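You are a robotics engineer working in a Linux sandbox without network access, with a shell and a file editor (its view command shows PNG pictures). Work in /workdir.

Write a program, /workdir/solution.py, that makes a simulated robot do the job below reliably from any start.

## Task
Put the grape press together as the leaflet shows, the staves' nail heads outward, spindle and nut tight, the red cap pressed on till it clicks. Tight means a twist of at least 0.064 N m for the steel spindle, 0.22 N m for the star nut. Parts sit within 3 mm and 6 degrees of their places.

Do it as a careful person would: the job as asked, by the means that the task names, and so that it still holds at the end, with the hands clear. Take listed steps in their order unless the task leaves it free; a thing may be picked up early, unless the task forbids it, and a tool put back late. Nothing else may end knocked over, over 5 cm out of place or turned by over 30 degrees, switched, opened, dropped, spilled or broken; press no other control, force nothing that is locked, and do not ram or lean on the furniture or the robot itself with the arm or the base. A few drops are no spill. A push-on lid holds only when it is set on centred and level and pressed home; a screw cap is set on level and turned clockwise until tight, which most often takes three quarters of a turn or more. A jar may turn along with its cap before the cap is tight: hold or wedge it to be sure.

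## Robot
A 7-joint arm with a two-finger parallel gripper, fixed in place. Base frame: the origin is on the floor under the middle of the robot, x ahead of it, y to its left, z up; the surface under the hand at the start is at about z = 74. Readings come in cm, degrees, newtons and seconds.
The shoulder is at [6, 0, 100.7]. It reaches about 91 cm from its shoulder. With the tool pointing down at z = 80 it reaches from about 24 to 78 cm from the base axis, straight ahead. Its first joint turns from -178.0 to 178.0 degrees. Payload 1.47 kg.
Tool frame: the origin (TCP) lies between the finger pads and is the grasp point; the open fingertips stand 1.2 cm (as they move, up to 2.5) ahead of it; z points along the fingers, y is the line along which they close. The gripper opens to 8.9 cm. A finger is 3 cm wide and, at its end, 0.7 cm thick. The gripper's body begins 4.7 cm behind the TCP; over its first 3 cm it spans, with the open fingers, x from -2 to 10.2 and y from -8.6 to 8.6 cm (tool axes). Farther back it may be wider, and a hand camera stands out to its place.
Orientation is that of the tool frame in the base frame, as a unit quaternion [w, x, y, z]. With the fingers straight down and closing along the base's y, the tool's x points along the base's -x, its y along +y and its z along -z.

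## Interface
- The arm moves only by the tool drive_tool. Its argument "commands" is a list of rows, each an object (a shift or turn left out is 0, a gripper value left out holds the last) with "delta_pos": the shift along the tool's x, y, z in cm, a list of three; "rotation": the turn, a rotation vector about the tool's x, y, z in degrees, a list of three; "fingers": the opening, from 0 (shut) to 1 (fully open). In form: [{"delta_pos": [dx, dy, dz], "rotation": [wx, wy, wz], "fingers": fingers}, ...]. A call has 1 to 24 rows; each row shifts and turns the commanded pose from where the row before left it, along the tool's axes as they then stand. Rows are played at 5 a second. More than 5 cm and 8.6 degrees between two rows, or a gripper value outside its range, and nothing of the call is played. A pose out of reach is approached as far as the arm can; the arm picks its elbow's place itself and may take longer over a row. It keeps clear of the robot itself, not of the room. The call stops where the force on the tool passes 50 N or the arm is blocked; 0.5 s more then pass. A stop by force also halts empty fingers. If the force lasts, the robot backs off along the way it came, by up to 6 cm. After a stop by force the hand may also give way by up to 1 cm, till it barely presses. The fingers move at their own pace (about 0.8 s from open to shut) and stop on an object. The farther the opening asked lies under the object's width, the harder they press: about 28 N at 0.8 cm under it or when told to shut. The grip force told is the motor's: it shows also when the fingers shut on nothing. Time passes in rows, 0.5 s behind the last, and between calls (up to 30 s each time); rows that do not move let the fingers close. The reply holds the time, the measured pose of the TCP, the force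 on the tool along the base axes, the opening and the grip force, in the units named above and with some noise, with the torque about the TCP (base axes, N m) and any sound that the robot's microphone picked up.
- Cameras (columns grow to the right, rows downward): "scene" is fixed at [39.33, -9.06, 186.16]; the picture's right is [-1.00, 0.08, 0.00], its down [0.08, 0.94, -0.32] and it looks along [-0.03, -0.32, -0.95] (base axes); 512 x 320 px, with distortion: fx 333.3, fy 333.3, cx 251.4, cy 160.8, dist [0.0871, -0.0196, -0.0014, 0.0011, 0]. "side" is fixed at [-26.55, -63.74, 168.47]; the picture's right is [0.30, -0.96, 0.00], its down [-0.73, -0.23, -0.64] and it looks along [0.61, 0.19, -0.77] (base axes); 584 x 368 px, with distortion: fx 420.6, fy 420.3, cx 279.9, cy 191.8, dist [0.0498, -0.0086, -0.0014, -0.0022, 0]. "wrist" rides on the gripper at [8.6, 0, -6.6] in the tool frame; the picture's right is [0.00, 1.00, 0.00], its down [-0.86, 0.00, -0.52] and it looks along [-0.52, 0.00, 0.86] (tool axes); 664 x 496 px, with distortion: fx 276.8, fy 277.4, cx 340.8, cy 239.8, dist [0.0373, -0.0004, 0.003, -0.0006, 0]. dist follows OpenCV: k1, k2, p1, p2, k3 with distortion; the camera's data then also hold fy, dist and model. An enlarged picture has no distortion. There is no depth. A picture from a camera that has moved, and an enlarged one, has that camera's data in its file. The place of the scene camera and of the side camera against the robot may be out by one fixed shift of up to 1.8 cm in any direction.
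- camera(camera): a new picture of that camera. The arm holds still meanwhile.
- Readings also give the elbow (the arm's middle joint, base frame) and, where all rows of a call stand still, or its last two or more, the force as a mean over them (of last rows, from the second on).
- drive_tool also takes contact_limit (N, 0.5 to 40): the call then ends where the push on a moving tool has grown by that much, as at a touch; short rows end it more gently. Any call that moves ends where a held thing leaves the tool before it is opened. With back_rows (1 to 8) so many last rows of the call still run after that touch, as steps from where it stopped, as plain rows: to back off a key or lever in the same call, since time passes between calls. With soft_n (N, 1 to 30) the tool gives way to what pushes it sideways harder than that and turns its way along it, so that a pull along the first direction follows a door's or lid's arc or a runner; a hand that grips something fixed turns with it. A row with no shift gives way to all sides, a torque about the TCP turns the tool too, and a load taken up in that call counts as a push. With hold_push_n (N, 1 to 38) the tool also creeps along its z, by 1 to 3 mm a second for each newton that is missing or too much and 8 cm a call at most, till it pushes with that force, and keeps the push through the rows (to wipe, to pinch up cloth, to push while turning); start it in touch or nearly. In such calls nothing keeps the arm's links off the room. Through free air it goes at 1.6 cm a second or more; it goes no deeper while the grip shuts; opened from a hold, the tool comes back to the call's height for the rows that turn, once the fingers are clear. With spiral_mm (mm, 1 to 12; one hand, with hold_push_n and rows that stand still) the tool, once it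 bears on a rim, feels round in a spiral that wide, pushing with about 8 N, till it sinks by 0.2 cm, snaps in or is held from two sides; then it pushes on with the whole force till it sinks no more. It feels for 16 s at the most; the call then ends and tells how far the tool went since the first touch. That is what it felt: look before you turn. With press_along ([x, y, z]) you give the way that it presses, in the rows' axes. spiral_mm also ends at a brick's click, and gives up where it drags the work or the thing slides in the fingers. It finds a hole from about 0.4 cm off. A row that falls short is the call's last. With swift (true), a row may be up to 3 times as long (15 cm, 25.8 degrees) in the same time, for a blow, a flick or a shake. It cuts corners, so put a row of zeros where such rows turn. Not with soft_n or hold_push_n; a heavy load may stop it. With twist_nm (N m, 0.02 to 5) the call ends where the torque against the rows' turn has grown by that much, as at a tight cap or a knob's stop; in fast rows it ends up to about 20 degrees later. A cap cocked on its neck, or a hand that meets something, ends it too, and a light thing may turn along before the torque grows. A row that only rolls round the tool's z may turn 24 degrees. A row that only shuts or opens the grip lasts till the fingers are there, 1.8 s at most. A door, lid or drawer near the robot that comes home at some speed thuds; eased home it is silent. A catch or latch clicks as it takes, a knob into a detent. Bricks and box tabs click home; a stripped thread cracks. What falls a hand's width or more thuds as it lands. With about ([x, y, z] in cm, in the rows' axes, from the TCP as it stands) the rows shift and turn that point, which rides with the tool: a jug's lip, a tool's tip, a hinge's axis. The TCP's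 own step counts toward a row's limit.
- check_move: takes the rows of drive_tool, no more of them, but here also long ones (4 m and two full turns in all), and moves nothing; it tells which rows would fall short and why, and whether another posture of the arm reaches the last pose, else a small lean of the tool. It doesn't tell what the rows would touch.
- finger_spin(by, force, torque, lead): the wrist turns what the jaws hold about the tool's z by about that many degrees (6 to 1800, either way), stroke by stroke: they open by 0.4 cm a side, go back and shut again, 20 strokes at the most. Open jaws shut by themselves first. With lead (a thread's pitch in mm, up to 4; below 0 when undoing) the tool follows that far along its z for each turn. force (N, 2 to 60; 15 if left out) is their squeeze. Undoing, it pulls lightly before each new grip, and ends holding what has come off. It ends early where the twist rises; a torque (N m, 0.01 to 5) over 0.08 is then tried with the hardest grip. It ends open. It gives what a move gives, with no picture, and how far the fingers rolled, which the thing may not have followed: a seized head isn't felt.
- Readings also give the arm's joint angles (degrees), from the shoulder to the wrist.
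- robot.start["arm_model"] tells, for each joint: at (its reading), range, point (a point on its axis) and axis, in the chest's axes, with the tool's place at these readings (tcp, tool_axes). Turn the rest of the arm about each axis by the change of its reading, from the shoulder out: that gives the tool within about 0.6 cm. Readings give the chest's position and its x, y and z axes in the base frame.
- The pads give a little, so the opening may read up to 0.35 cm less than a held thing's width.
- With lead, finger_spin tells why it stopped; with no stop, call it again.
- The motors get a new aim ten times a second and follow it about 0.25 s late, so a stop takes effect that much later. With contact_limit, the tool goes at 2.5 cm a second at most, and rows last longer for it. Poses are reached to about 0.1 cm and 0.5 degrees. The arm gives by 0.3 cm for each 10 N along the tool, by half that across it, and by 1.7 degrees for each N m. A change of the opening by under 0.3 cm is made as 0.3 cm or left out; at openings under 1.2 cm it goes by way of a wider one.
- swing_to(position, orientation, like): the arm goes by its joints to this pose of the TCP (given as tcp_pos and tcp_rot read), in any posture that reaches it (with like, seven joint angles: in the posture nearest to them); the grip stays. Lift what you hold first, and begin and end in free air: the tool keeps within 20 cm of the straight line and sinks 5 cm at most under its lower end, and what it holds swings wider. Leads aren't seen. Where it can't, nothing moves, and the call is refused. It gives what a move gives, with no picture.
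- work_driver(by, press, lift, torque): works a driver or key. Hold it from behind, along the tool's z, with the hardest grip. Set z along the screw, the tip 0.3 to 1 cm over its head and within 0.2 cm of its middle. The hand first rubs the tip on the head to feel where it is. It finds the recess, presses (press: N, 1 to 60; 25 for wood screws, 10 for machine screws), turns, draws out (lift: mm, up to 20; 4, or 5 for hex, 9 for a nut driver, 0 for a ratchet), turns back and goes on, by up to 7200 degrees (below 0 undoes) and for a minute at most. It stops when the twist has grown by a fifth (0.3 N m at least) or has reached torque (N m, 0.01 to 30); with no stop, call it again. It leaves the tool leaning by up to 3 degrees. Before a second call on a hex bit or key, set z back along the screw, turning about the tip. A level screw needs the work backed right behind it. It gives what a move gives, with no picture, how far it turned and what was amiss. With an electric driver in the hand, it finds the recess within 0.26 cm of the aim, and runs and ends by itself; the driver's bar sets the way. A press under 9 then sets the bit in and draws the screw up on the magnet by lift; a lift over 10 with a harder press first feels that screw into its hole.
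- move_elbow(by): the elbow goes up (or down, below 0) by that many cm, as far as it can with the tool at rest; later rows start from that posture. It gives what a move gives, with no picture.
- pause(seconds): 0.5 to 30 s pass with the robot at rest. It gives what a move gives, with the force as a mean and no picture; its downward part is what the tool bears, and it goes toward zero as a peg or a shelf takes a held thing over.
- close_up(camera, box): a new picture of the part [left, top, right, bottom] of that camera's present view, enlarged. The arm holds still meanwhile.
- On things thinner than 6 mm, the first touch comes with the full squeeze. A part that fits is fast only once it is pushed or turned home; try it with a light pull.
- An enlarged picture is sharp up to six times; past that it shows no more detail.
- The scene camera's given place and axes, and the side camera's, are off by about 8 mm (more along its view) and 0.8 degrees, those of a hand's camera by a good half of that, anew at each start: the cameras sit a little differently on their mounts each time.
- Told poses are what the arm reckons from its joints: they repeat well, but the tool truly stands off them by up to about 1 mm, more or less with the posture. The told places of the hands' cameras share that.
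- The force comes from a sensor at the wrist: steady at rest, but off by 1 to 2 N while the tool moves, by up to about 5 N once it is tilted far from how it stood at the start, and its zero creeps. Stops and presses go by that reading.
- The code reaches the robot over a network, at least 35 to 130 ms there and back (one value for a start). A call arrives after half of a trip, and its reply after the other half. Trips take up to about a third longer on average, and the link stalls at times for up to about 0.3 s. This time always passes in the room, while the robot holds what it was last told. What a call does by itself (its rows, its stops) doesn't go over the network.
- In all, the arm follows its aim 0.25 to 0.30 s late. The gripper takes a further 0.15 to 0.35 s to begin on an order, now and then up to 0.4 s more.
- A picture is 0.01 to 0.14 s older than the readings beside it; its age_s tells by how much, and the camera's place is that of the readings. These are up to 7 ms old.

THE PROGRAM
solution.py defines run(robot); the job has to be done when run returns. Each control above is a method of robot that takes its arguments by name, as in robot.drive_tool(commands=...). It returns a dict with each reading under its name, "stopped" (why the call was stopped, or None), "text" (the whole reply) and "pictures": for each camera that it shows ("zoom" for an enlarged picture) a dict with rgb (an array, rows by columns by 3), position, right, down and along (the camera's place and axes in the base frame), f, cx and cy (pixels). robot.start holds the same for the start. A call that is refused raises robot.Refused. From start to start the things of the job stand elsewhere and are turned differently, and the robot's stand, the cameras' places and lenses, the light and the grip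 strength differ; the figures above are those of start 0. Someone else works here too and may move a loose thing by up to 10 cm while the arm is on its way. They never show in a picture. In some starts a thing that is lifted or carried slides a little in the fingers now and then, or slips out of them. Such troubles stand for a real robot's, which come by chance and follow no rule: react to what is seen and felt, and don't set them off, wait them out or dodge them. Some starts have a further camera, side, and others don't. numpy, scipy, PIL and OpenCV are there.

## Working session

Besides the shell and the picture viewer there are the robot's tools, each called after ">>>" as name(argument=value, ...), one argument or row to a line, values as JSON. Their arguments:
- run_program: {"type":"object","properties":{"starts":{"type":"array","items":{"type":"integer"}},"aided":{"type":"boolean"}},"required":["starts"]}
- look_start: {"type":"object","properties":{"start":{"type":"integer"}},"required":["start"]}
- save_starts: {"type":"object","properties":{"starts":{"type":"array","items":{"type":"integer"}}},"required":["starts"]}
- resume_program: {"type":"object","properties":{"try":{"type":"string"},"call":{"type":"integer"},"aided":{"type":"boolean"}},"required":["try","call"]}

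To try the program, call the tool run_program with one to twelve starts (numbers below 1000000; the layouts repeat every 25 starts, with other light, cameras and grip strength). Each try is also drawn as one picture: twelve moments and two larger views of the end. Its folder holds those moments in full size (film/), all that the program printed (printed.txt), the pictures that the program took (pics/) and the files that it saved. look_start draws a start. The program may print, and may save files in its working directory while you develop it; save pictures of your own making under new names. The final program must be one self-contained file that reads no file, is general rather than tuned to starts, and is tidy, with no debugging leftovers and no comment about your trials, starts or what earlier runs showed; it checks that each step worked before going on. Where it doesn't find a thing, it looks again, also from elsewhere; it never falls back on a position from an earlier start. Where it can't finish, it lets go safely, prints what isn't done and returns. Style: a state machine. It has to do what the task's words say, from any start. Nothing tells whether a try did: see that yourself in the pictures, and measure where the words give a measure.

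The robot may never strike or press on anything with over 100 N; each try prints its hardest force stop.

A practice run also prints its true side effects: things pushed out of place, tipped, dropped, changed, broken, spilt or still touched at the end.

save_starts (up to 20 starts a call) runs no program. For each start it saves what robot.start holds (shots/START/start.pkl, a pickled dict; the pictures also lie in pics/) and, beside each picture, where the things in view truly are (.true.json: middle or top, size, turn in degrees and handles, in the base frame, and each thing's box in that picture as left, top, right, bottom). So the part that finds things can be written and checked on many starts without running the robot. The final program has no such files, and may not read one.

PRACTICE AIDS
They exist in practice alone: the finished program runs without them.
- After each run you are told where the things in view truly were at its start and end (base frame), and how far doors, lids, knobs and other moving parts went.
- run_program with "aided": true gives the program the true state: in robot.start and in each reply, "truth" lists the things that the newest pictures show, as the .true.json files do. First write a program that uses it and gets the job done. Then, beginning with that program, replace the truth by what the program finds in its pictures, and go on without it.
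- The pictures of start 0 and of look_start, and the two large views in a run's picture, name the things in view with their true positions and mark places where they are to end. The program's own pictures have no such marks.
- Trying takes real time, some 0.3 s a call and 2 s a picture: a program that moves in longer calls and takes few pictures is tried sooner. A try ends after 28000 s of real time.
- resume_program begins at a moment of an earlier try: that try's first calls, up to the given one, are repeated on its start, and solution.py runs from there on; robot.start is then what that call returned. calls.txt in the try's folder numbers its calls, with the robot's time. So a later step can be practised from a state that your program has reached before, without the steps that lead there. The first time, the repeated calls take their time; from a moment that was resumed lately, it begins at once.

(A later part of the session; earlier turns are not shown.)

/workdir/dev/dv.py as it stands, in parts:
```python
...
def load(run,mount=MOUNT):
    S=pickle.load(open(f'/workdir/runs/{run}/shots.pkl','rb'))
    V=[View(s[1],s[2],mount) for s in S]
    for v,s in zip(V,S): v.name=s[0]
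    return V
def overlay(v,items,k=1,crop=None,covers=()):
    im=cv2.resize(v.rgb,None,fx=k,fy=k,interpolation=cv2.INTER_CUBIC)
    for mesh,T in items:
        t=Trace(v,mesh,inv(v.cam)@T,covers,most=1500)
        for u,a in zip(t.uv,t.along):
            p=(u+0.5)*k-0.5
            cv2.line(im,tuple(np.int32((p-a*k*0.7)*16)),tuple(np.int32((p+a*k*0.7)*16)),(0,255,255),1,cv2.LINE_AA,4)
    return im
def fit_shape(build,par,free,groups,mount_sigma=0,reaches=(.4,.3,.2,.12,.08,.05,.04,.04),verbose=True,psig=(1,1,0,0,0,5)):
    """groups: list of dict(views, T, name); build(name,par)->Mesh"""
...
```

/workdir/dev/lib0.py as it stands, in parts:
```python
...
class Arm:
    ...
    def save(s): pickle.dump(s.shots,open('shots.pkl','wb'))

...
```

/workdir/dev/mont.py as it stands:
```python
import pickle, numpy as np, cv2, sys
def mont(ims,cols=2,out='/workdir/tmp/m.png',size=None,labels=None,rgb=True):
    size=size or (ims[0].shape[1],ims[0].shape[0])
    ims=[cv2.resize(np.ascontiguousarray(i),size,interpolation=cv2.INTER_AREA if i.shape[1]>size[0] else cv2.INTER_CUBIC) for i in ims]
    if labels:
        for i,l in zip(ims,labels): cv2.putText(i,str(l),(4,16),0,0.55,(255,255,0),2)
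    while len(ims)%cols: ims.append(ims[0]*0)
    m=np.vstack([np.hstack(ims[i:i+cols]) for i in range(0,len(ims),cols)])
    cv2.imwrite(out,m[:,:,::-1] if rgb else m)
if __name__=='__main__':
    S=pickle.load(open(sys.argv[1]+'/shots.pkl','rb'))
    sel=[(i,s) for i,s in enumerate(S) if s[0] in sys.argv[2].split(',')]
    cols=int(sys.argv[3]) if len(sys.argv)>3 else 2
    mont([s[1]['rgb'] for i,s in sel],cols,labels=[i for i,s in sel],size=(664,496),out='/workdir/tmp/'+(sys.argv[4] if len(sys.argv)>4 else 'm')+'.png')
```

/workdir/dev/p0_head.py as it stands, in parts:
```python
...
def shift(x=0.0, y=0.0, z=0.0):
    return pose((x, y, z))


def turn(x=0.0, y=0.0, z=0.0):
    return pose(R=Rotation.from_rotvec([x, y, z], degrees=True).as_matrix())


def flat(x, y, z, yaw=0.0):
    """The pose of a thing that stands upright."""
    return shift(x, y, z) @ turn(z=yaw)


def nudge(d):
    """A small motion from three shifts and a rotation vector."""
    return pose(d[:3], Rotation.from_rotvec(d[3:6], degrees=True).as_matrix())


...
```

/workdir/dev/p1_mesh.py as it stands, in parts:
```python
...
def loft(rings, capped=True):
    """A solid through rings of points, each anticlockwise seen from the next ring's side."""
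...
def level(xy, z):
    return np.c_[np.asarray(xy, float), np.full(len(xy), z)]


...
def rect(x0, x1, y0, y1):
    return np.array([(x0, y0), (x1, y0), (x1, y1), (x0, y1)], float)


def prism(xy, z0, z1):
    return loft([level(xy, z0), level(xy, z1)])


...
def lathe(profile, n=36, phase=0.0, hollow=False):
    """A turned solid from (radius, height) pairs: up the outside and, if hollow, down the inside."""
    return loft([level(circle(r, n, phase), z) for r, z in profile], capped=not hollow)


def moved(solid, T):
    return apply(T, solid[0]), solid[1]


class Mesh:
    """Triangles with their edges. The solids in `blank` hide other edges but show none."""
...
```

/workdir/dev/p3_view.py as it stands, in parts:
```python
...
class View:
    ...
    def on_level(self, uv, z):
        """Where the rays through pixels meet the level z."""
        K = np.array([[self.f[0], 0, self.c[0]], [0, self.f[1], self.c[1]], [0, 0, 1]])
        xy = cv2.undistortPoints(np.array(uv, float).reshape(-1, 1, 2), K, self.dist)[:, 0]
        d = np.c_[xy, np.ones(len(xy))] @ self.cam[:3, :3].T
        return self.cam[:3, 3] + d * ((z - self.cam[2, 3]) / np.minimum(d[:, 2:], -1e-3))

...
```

View /workdir/tmp/a.png

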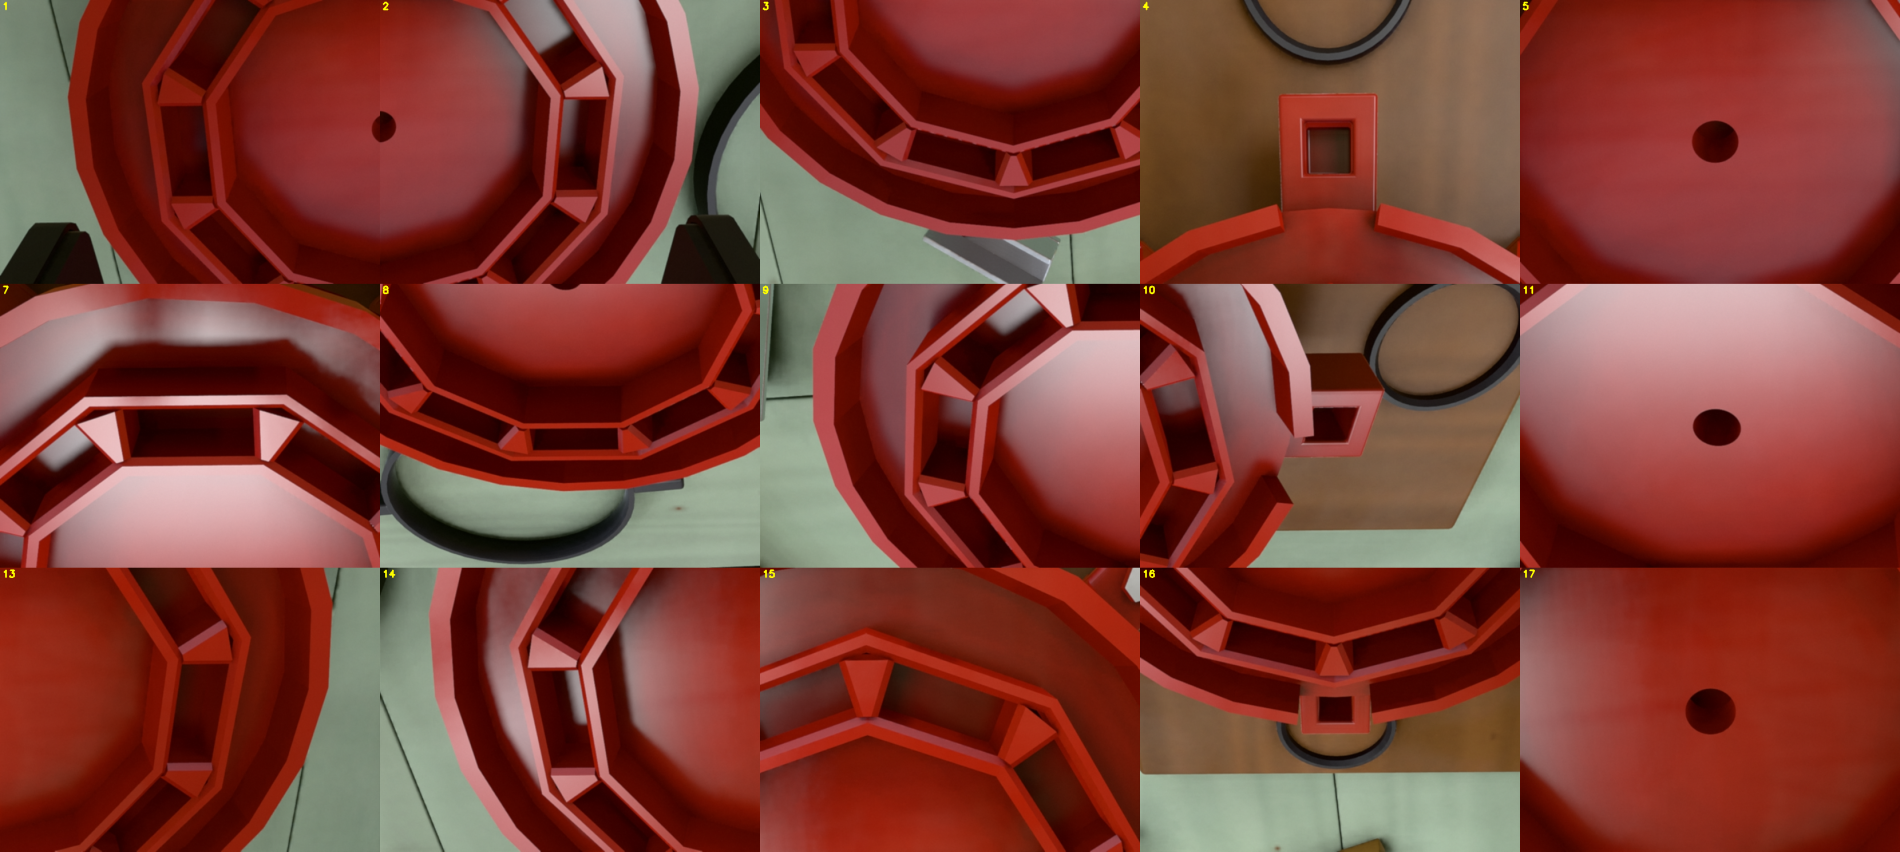

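View /workdir/tmp/b.png

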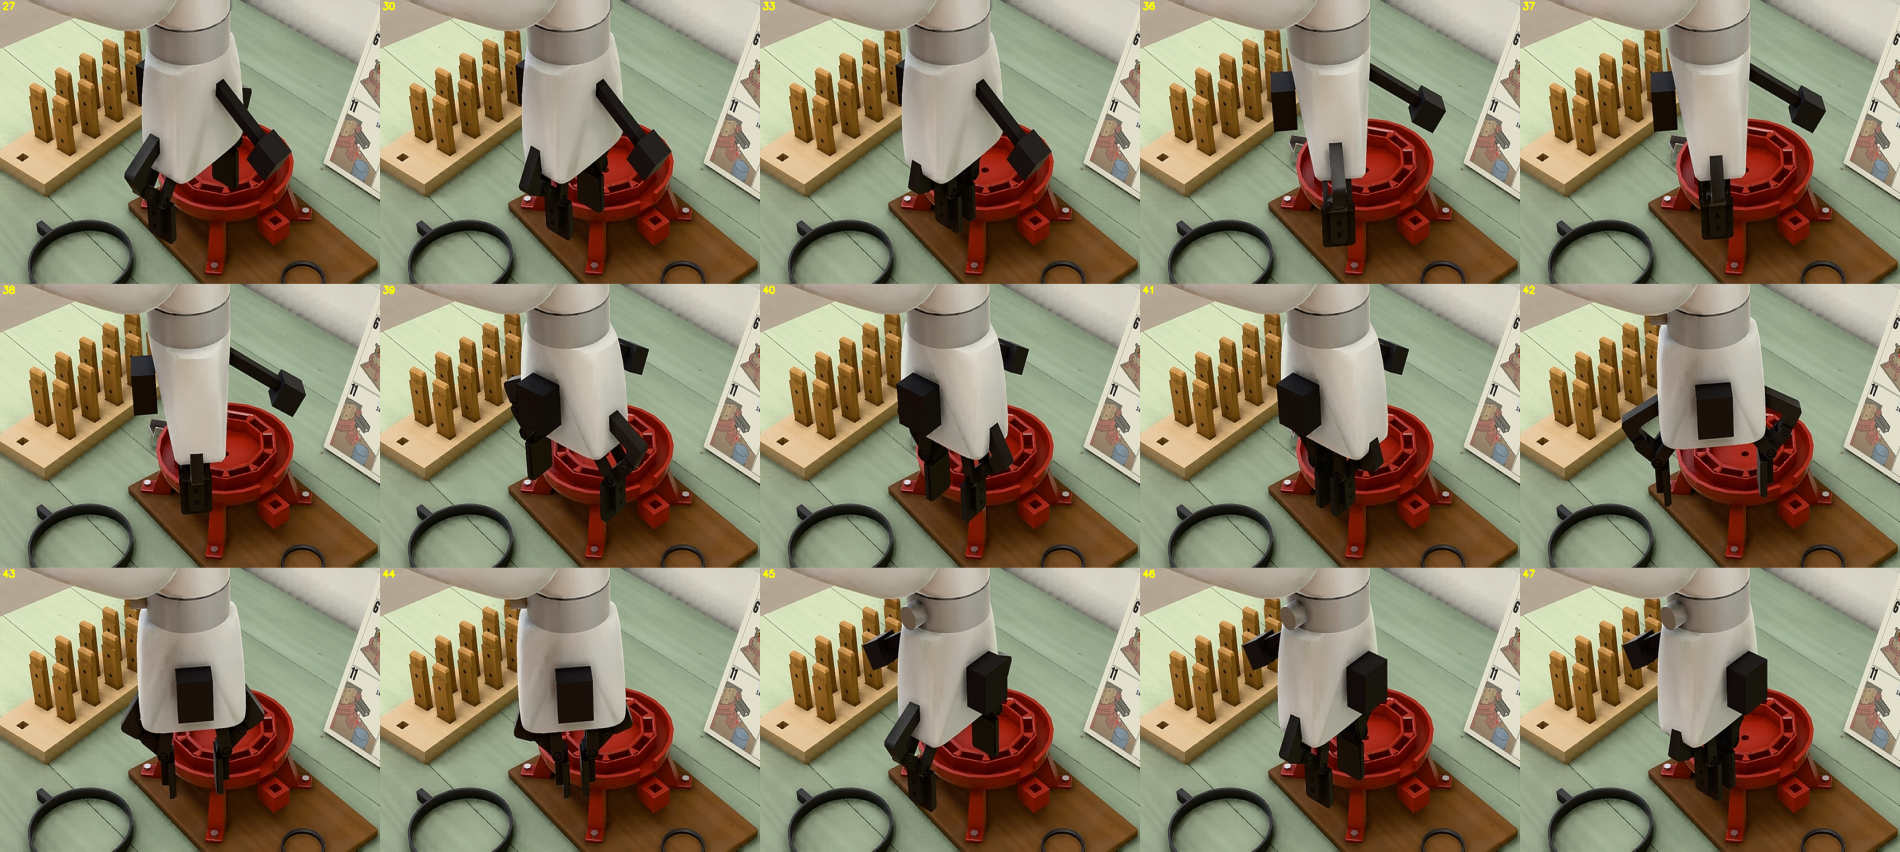

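View /workdir/tmp/c.png

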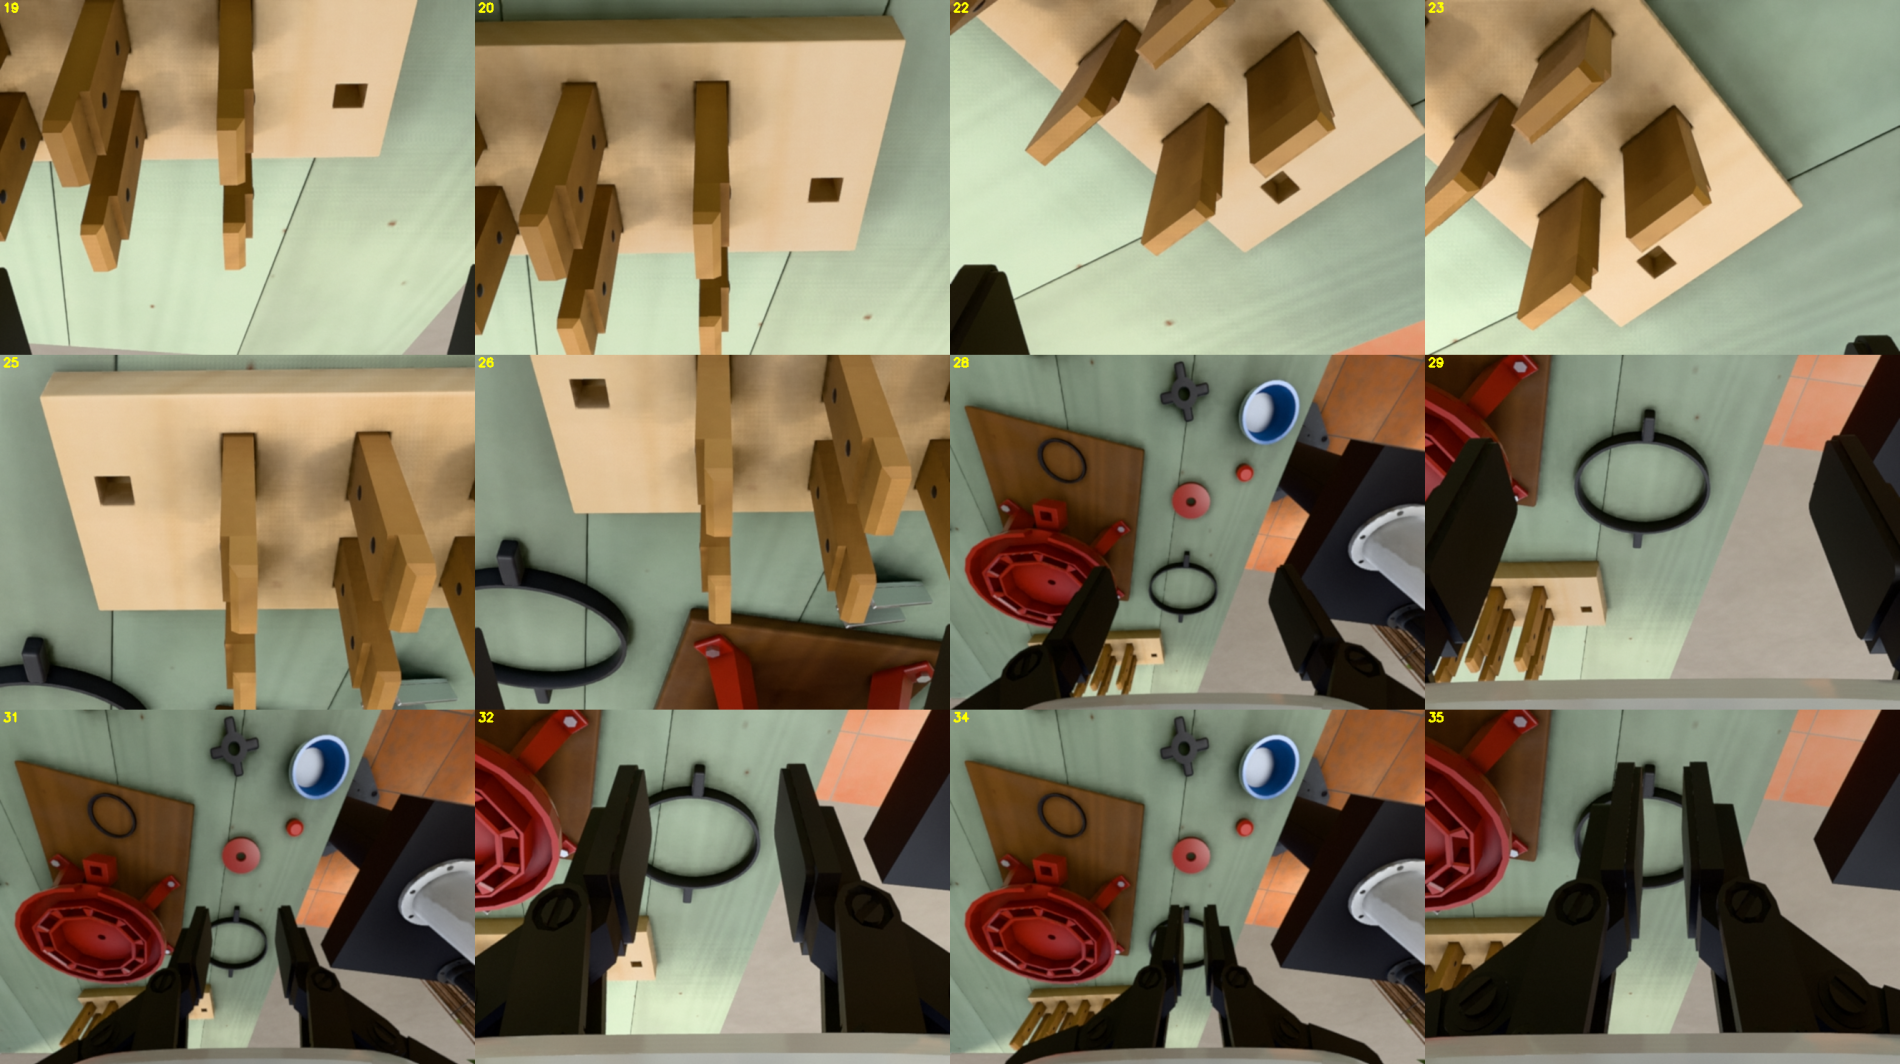

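```bash
cd /workdir/dev; cat > m4.py <<'EOF'
from dv import *
M=np.load('../tmp/M4b.npy')
V=load('006_start4',M); W=load('007_start4',M)
def dec(a): return a/np.cos(np.radians(18))
def build(n,p):
    g=type('P',(),p)
    if n=='pan':
        S=[box(g.bx0,g.bx1,-g.by,g.by,0,g.bz),
           lathe([(g.ro,g.rz0),(g.ro,g.rz),(g.ri,g.rz),(g.ri,g.rz0)],24,7.5,True),
           lathe([(8.6,6.4),(8.6,g.fz),(g.hole,g.fz),(g.hole,6.4)],24,7.5,True),
           lathe([(dec(g.a0+.4),6.9),(dec(g.a0+.4),g.tz-.15),(dec(g.a1),g.tz),(dec(g.a0),g.tz),(dec(g.a0),6.9)],10,0,True),
           lathe([(dec(g.a3),6.9),(dec(g.a3),g.tz),(dec(g.a2),g.tz),(dec(g.a3-.4),g.tz-.15),(dec(g.a3-.4),6.9)],10,0,True),
           loft([level(rect(8.5,g.sx1,-g.sy,g.sy),g.sz0),level(rect(8.5,g.sx1,-g.sy,g.sy),g.sz),level(rect(g.sc-g.sh,g.sc+g.sh,-g.sh,g.sh),g.sz),level(rect(g.sc-g.sh,g.sc+g.sh,-g.sh,g.sh),g.sz0)],False),
           moved(lathe([(g.co,1.1),(g.co,g.cz),(g.ci,g.cz),(g.ci,1.1)],32,0,True),shift(g.cx))]
        for k in range(10): S.append(moved(prism(np.array([(g.w0,-g.wy0),(g.w1,-g.wy1),(g.w1,g.wy1),(g.w0,g.wy0)]),6.9,g.wz),turn(z=36*k)))
        for k in range(4):
            S.append(moved(lathe([(g.br,1.5),(g.br,g.boz)],12),turn(z=45+90*k)@shift(g.bo)))
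        return Mesh(S,[moved(loft([level(rect(9,10.4,-.9,.9),1.2),level(rect(6.5,8.5,-.9,.9),6.4)]),turn(z=45+90*k)) for k in range(4)])
    if n=='plate': return Mesh([lathe([(g.pr,0),(g.pr,g.ph),(g.pc,g.ph),(g.pi,g.ph-.12),(g.pi,0)],40,0,True)])
    if n=='grid': return Mesh([lathe([(g.gr,0),(g.gr,g.gh)],48),lathe([(g.hr,1),(g.hr,g.hh),(g.hi,g.hh),(g.hi,1)],32,hollow=True)])
    if n=='hoop': return Mesh([lathe([(g.oo,0),(g.oo,g.oh),(g.oi,g.oh),(g.oi,0)],48,0,True)]+[moved(box(6.5,g.lx,-g.ly,g.ly,g.lz0,g.lz),turn(z=a)) for a in (0,180)])
    if n=='cap': return Mesh([lathe([(g.kr,0),(g.kr,g.kh),(g.kt,g.kz)],32)])
    if n=='cup': return Mesh([lathe([(g.u0,0),(g.u1,g.uz1),(g.u2,g.uz),(g.u3,g.uz),(g.u0-.3,.3)],36,0,True),lathe([(g.u0-.1,0),(g.u0-.1,.3)],12)])
    if n=='nut': return Mesh([lathe([(g.nr,0),(g.nr,g.nh),(g.ni,g.nh),(g.ni,0)],32,0,True)]+[moved(box(1,g.nx,-g.ny,g.ny,g.nz0,g.nz),turn(z=a)) for a in (0,90,180,270)])
    if n=='spin': return Mesh([lathe([(g.tr,0),(g.tr,g.th)],36),lathe([(g.tb,1),(g.tb,g.tbh)],24),lathe([(g.sr,2),(g.sr,g.st-.15),(g.sr-.1,g.st)],24)])
    if n=='board':
        a=np.linspace(np.arcsin(g.dy/g.dr),np.pi-np.arcsin(g.dy/g.dr),19); arc=g.dr*np.c_[np.cos(a),np.sin(a)]
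        poly=np.vstack([arc,[(-g.dnx,g.dy),(-g.dnx,g.dny),(g.dnx,g.dny),(g.dnx,g.dy)]])
        return Mesh([prism(poly,0,g.dh),box(-g.ex,g.ex,g.ey0,g.ey1,g.dh-.02,g.ez)])
par=dict(bx0=-10,bx1=19.8,by=9.8,bz=1.2,ro=9.1,ri=8.5,rz=8.6,rz0=6.2,fz=7,hole=.48,a0=4.75,a1=5.0,a2=6.4,a3=6.7,tz=8.4,sx1=11.8,sy=1.25,sz0=4,sz=5.8,sc=10.55,sh=.68,
 co=2.8,ci=2.45,cz=1.6,cx=16,w0=5.4,w1=6.6,wy0=.1,wy1=.5,wz=8.4,br=.47,bo=10.5,boz=2.1,
 pr=2.75,ph=1,pc=.75,pi=.63,gr=4.7,gh=1.5,hr=1.1,hh=3.4,hi=.63,oo=6.7,oi=6.2,oh=1.4,lx=9.4,ly=.5,lz0=0,lz=1.4,kr=1,kh=1.5,kt=.65,kz=1.9,
 u0=2.1,u1=2.6,uz1=2.5,u2=2.7,uz=4.6,u3=2.45,nr=1.3,nh=1.8,ni=.62,nx=2.6,ny=.48,nz0=.2,nz=1.7,tr=3,th=1.2,tb=1.2,tbh=4,sr=.55,st=15.9,
 dy=.1,dr=5.1,dnx=1.25,dny=1.3,dh=1.1,ex=2,ey0=1.4,ey1=2.8,ez=8)
nm=lambda L,*n:[v for v in L if v.name in n]
G=[dict(name='pan',T=flat(57.93,11.4,74,-94),views=nm(V,'pan','base','pan_full')+nm(W,'pan_full')+nm(W,'pand')[::2]),
 dict(name='plate',T=flat(39.7,-1.6,74),views=nm(V,'plate')),dict(name='grid',T=flat(67.6,-23.6,74),views=nm(V,'grid')),
 dict(name='hoop',T=flat(38.2,17.5,74,-86),views=nm(V,'hoop')),dict(name='cap',T=flat(33.4,-7.2,74),views=nm(V,'cap')),
 dict(name='cup',T=flat(33.6,-14.7,74),views=nm(V,'cup')),dict(name='nut',T=flat(43,-14.5,74,20),views=nm(V,'nut')),
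 dict(name='spin',T=flat(43.18,-27.55,74),views=nm(V,'spin')),dict(name='board',T=flat(54.7,-19.2,74,-157+180)@shift(0,-2.6),views=nm(V,'board'))]
if __name__=='__main__':
    c=V[45].on_level([(208/380*664,(1002-852)/284*498),(283/380*664,(985-852)/284*498)],75.8); print(c)
    G[6]['T']=flat(*c[0,:2],74,np.degrees(np.arctan2(*(c[1]-c[0])[1::-1])))
    G[4]['T']=flat(*V[36].on_level([((1335-1140)/380*664,(437-284)/284*498)],75.9)[0,:2],74)
    G[5]['T']=flat(*V[39].on_level([((575-380)/380*664,(735-568)/284*498)],78.6)[0,:2],74)
    c=V[55].on_level([((625-475)*1.398,(595-355)*1.398),((828-475)*1.398,(543-355)*1.398)],75.1); print(c)
    G[8]['T']=flat(*c.mean(0)[:2],74,np.degrees(np.arctan2(*(c[1]-c[0])[1::-1])))
    for g in G:
        keys=[k for k in par if np.abs(build(g['name'],{**par,k:par[k]+.01}).V-build(g['name'],par).V).max()>0]
        print('==',g['name'])
        p,Ts,m=fit_shape(build,par,[],[g],reaches=(.4,.25,.15),verbose=False); g['T']=Ts[0]
        par,Ts,m=fit_shape(build,par,keys,[g],reaches=(.25,.15,.1,.07,.05,.04) if g['name']=='pan' else (.5,.35,.25,.15,.1,.07,.05,.04)); g['T']=Ts[0]
    pickle.dump((par,[g['T'] for g in G]),open('../tmp/par.pkl','wb'))
    mont([overlay(v,[(build(g['name'],par),g['T'])]) for g in G for v in g['views'][1:3]],5,size=(400,300))
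EOF
time python3 m4.py
```

```text
[[ 42.511 -14.446  75.8  ]
 [ 40.033 -15.395  75.8  ]]
[[ 58.427 -15.045  75.1  ]
 [ 49.143 -18.929  75.1  ]]
== pan
inl 0.6704693796469721 med 0.624138057466066
{'bx0': (-9.931, 0.011), 'bx1': (19.729, 0.01), 'by': (9.747, 0.007), 'bz': (1.008, 0.014), 'ro': (9.189, 0.005), 'ri': (8.655, 0.005), 'rz': (8.173, 0.006), 'rz0': (6.341, 0.062), 'fz': (6.803, 0.017), 'hole': (0.467, 0.014), 'a0': (4.759, 0.004), 'a1': (5.087, 0.005), 'a2': (6.344, 0.006), 'a3': (6.769, 0.004), 'tz': (8.598, 0.005), 'sx1': (11.756, 0.015), 'sy': (1.293, 0.013), 'sz0': (4.118, 0.038), 'sz': (6.056, 0.021), 'sc': (10.479, 0.022), 'sh': (0.639, 0.015), 'co': (2.749, 0.008), 'ci': (2.41, 0.01), 'cz': (1.704, 0.017), 'cx': (15.973, 0.01), 'w0': (5.4, 0.012), 'w1': (6.593, 0.016), 'wy0': (0.232, 0.012), 'wy1': (0.596, 0.012), 'wz': (8.464, 0.01), 'br': (0.496, 0.009), 'bo': (10.966, 0.012), 'boz': (2.118, 0.03)}
[57.914 11.391 74.   ] -93.72 0.0
== plate
inl 0.6963890935887989 med 0.6590344050923337
{'pr': (2.79, 0.002), 'ph': (1.007, 0.004), 'pc': (0.777, 0.007), 'pi': (0.666, 0.006)}
[39.792 -1.555 74.   ] 0.54 0.0
== grid
inl 0.8364444444444444 med 0.451190671411721
{'gr': (4.7, 0.003), 'gh': (1.607, 0.008), 'hr': (1.105, 0.007), 'hh': (3.399, 0.012), 'hi': (0.65, 0.009)}
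[ 67.68  -23.579  74.   ] 2.5 0.0
== hoop
inl 0.855909090909091 med 0.31636491009848305
{'oo': (6.704, 0.005), 'oi': (6.397, 0.005), 'oh': (1.365, 0.009), 'lx': (9.337, 0.023), 'ly': (0.48, 0.011), 'lz0': (0.123, 0.036), 'lz': (1.272, 0.022)}
[38.257 17.574 74.   ] -85.99 0.0
== cap
inl 0.5397923875432526 med 0.7776112522178856
{'kr': (1.094, 0.004), 'kh': (1.386, 0.008), 'kt': (0.704, 0.005), 'kz': (1.803, 0.009)}
[33.237 -7.06  74.   ] 0.17 0.0
== cup
inl 0.7813310285220397 med 0.3868838470261101
{'u0': (2.299, 0.009), 'u1': (2.687, 0.025), 'uz1': (2.428, 0.211), 'u2': (2.798, 0.004), 'uz': (4.416, 0.004), 'u3': (2.47, 0.004)}
[ 33.486 -14.032  74.   ] 0.43 0.0
== nut
inl 0.5473751600512163 med 0.7267737336147828
{'nr': (1.4, 0.004), 'nh': (2.021, 0.007), 'ni': (0.645, 0.004), 'nx': (2.653, 0.007), 'ny': (0.522, 0.004), 'nz0': (0.203, 0.016), 'nz': (1.812, 0.008)}
[ 42.517 -14.433  74.   ] -159.32 0.0
== spin
inl 0.8869731800766284 med 0.28890959530446303
{'tr': (3.007, 0.006), 'th': (1.636, 0.018), 'tb': (1.211, 0.011), 'tbh': (4.528, 0.025), 'sr': (0.597, 0.005), 'st': (15.999, 0.014)}
[ 43.227 -27.521  74.   ] 2.29 0.0
== board
inl 0.6710280373831776 med 0.6229104778687723
{'dy': (0.205, 0.019), 'dr': (5.063, 0.011), 'dnx': (1.246, 0.014), 'dny': (1.261, 0.022), 'dh': (1.127, 0.011), 'ex': (1.969, 0.007), 'ey0': (1.595, 0.019), 'ey1': (2.993, 0.019), 'ez': (7.964, 0.009)}
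[ 53.746 -16.787  74.   ] -156.75 0.0
real	0m10.305s
user	0m11.791s
sys	0m0.815s
```

View /workdir/tmp/m.png

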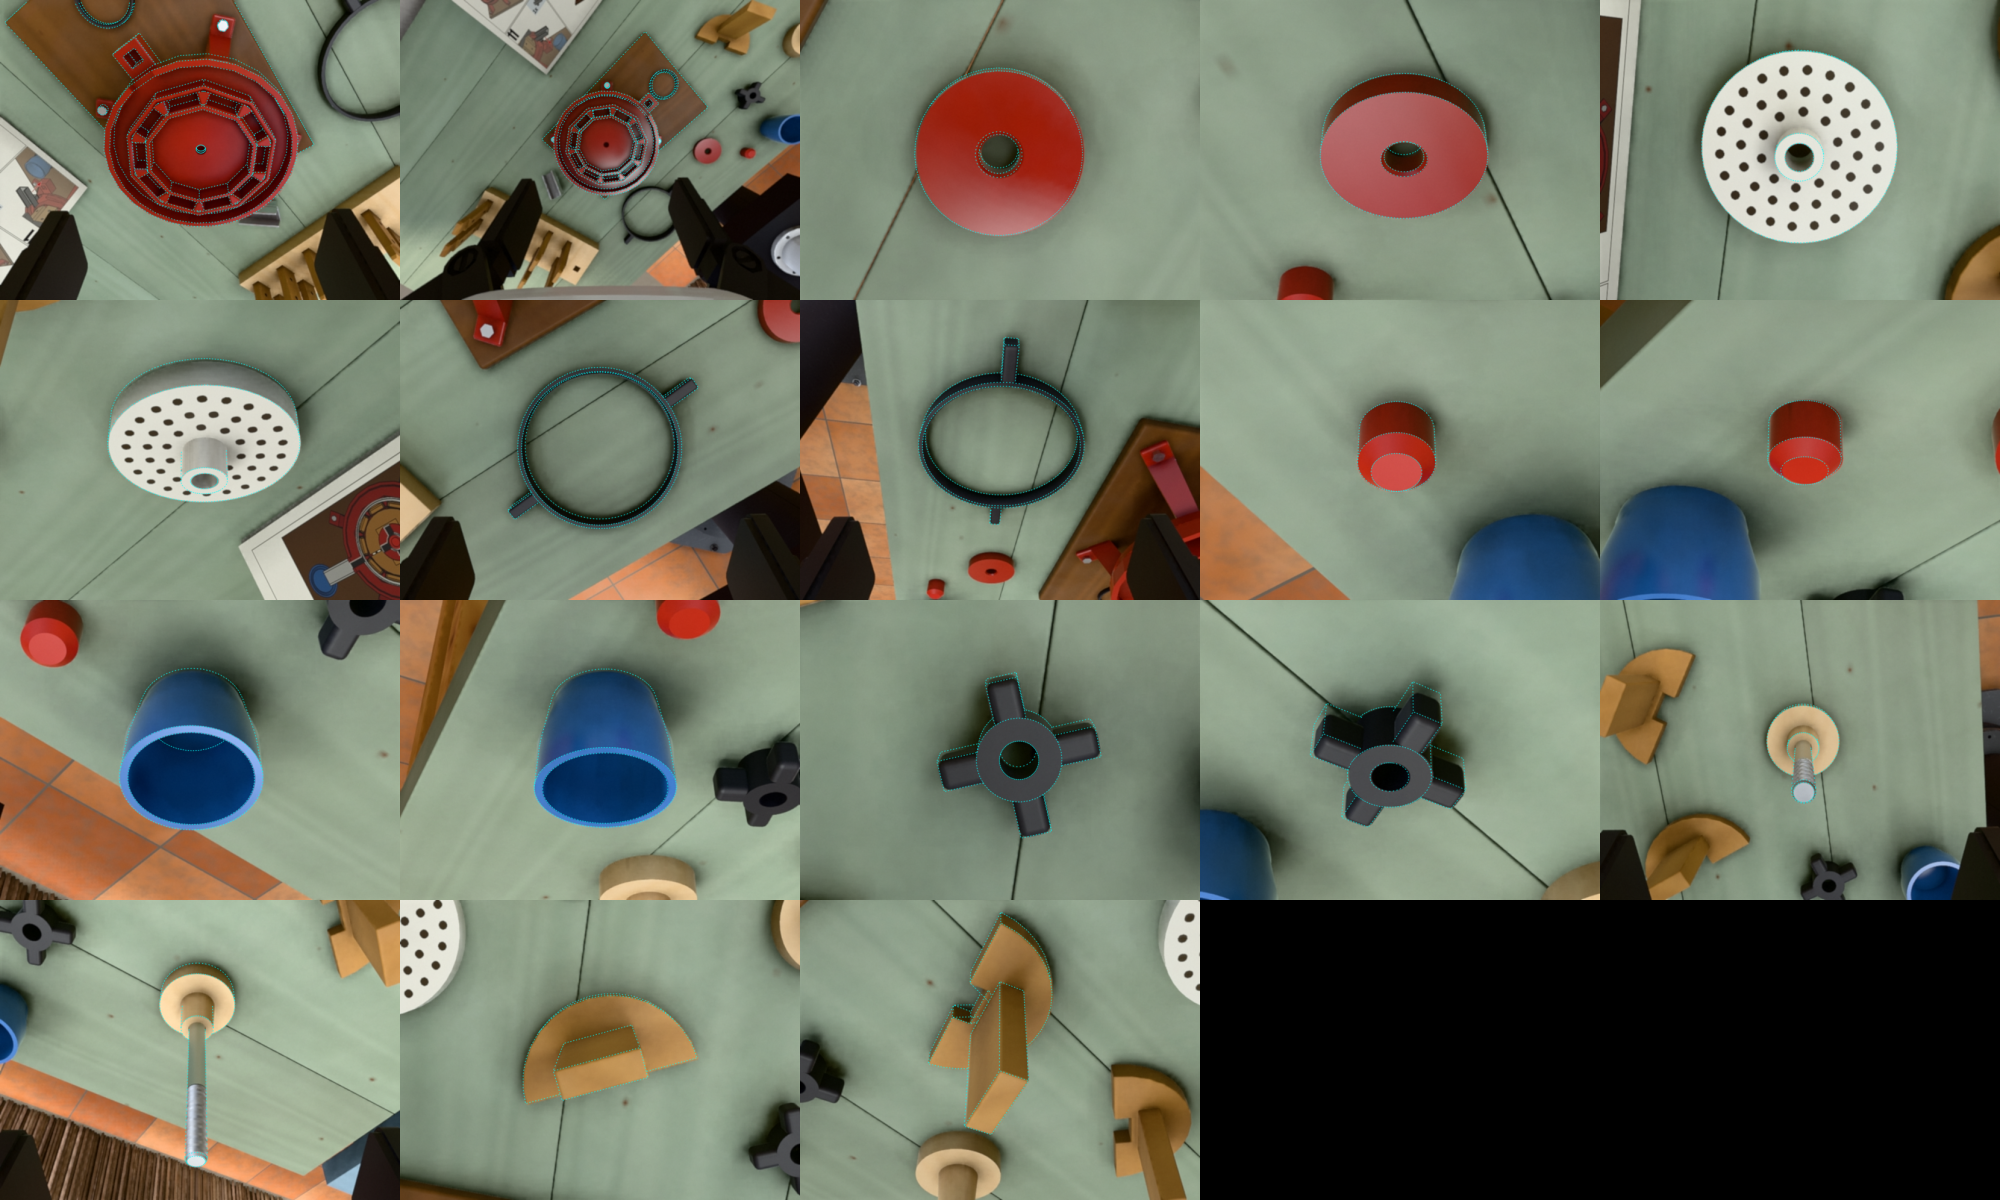

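```bash
cd /workdir/dev; cat > m5.py <<'EOF'
from m4 import *
par,Ts=pickle.load(open('../tmp/par.pkl','rb'))
for g,T in zip(G,Ts): g['T']=T
p,Ts,m=fit_shape(build,par,[],G,.3,reaches=(.08,.05,.04))
M=M@nudge(m); print(M); np.save('../tmp/M4c.npy',M)
for v in V+W: v.cam=v.tool@M
for g,T in zip(G,Ts): g['T']=T
g=G[0]; par['fz']=7.0
keys=[k for k in par if np.abs(build(g['name'],{**par,k:par[k]+.01}).V-build(g['name'],par).V).max()>0]
GG=[dict(name='pan',T=g['T'],views=[v],sig=(.03,.03,.02,.05,.05,.05)) for v in nm(V,'pan','base')+nm(W,'pand')]
par,Ts,m=fit_shape(build,par,keys,GG,reaches=(.1,.07,.05,.04,.03))
pickle.dump((par,[g['T'] for g in G]),open('../tmp/par.pkl','wb'))
mont([overlay(GG[i]['views'][0],[(build('pan',par),Ts[i])],k=1.5) for i in (9,11,13,16)],2)
EOF
time python3 m5.py
```

```text
inl 0.7234186211798153 med 0.521809631374635
{}
[57.916 11.393 74.   ] -93.69 0.0
[39.779 -1.561 74.   ] 0.82 0.0
[ 67.696 -23.574  74.   ] 2.99 0.0
[38.258 17.578 74.   ] -85.96 0.0
[33.223 -7.045 74.   ] 0.13 0.0
[ 33.478 -14.023  74.   ] 0.53 0.0
[ 42.531 -14.441  74.   ] -159.29 0.0
[ 43.226 -27.526  74.   ] 1.29 0.0
[ 53.732 -16.79   74.   ] -156.72 0.0
mount [-0.057 -0.013 -0.012 -0.019  0.081  0.012] [0.008 0.007 0.004 0.015 0.017 0.02 ]
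[[-0.005 -0.858 -0.514  8.619]
 [ 1.    -0.006  0.001  0.033]
 [-0.004 -0.514  0.858 -6.854]
 [ 0.     0.     0.     1.   ]]
inl 0.6914354199317784 med 0.4577379207071786
{'bx0': (-9.915, 0.016), 'bx1': (19.722, 0.015), 'by': (9.753, 0.009), 'bz': (1.005, 0.018), 'ro': (9.192, 0.006), 'ri': (8.667, 0.005), 'rz': (8.175, 0.009), 'rz0': (6.34, 0.077), 'fz': (6.818, 0.013), 'hole': (0.444, 0.021), 'a0': (4.782, 0.003), 'a1': (5.047, 0.004), 'a2': (6.322, 0.005), 'a3': (6.743, 0.004), 'tz': (8.591, 0.008), 'sx1': (11.744, 0.011), 'sy': (1.297, 0.009), 'sz0': (4.081, 0.038), 'sz': (6.048, 0.022), 'sc': (10.481, 0.013), 'sh': (0.649, 0.008), 'co': (2.752, 0.008), 'ci': (2.406, 0.009), 'cz': (1.665, 0.019), 'cx': (15.961, 0.011), 'w0': (5.384, 0.008), 'w1': (6.662, 0.019), 'wy0': (0.238, 0.006), 'wy1': (0.654, 0.01), 'wz': (8.438, 0.01), 'br': (0.504, 0.01), 'bo': (10.977, 0.014), 'boz': (2.109, 0.03)}
[57.907 11.388 74.003] -93.68 0.01
[57.937 11.404 74.009] -93.69 0.02
[57.913 11.402 73.988] -93.7 0.01
[57.942 11.41  74.012] -93.68 0.0
[57.908 11.372 74.003] -93.68 0.01
[57.91  11.37  73.993] -93.69 0.02
[57.91  11.354 74.008] -93.69 0.01
[57.935 11.363 74.02 ] -93.68 0.01
[57.88  11.421 73.999] -93.69 0.02
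[57.893 11.412 74.006] -93.69 0.01
[57.882 11.42  74.003] -93.69 0.01
[57.899 11.424 73.998] -93.69 0.01
[57.909 11.389 73.999] -93.69 0.0
[57.882 11.368 74.003] -93.69 0.02
[57.899 11.373 74.004] -93.68 0.01
[57.882 11.371 74.003] -93.69 0.02
[57.892 11.376 74.004] -93.71 0.02
[57.911 11.393 74.001] -93.69 0.0
[57.915 11.369 74.004] -93.69 0.01
[57.932 11.373 73.999] -93.69 0.01
[57.916 11.357 73.999] -93.69 0.01
[57.924 11.376 74.006] -93.69 0.02
[57.916 11.392 74.   ] -93.69 0.0
real	0m14.553s
user	0m16.301s
sys	0m0.710s
```

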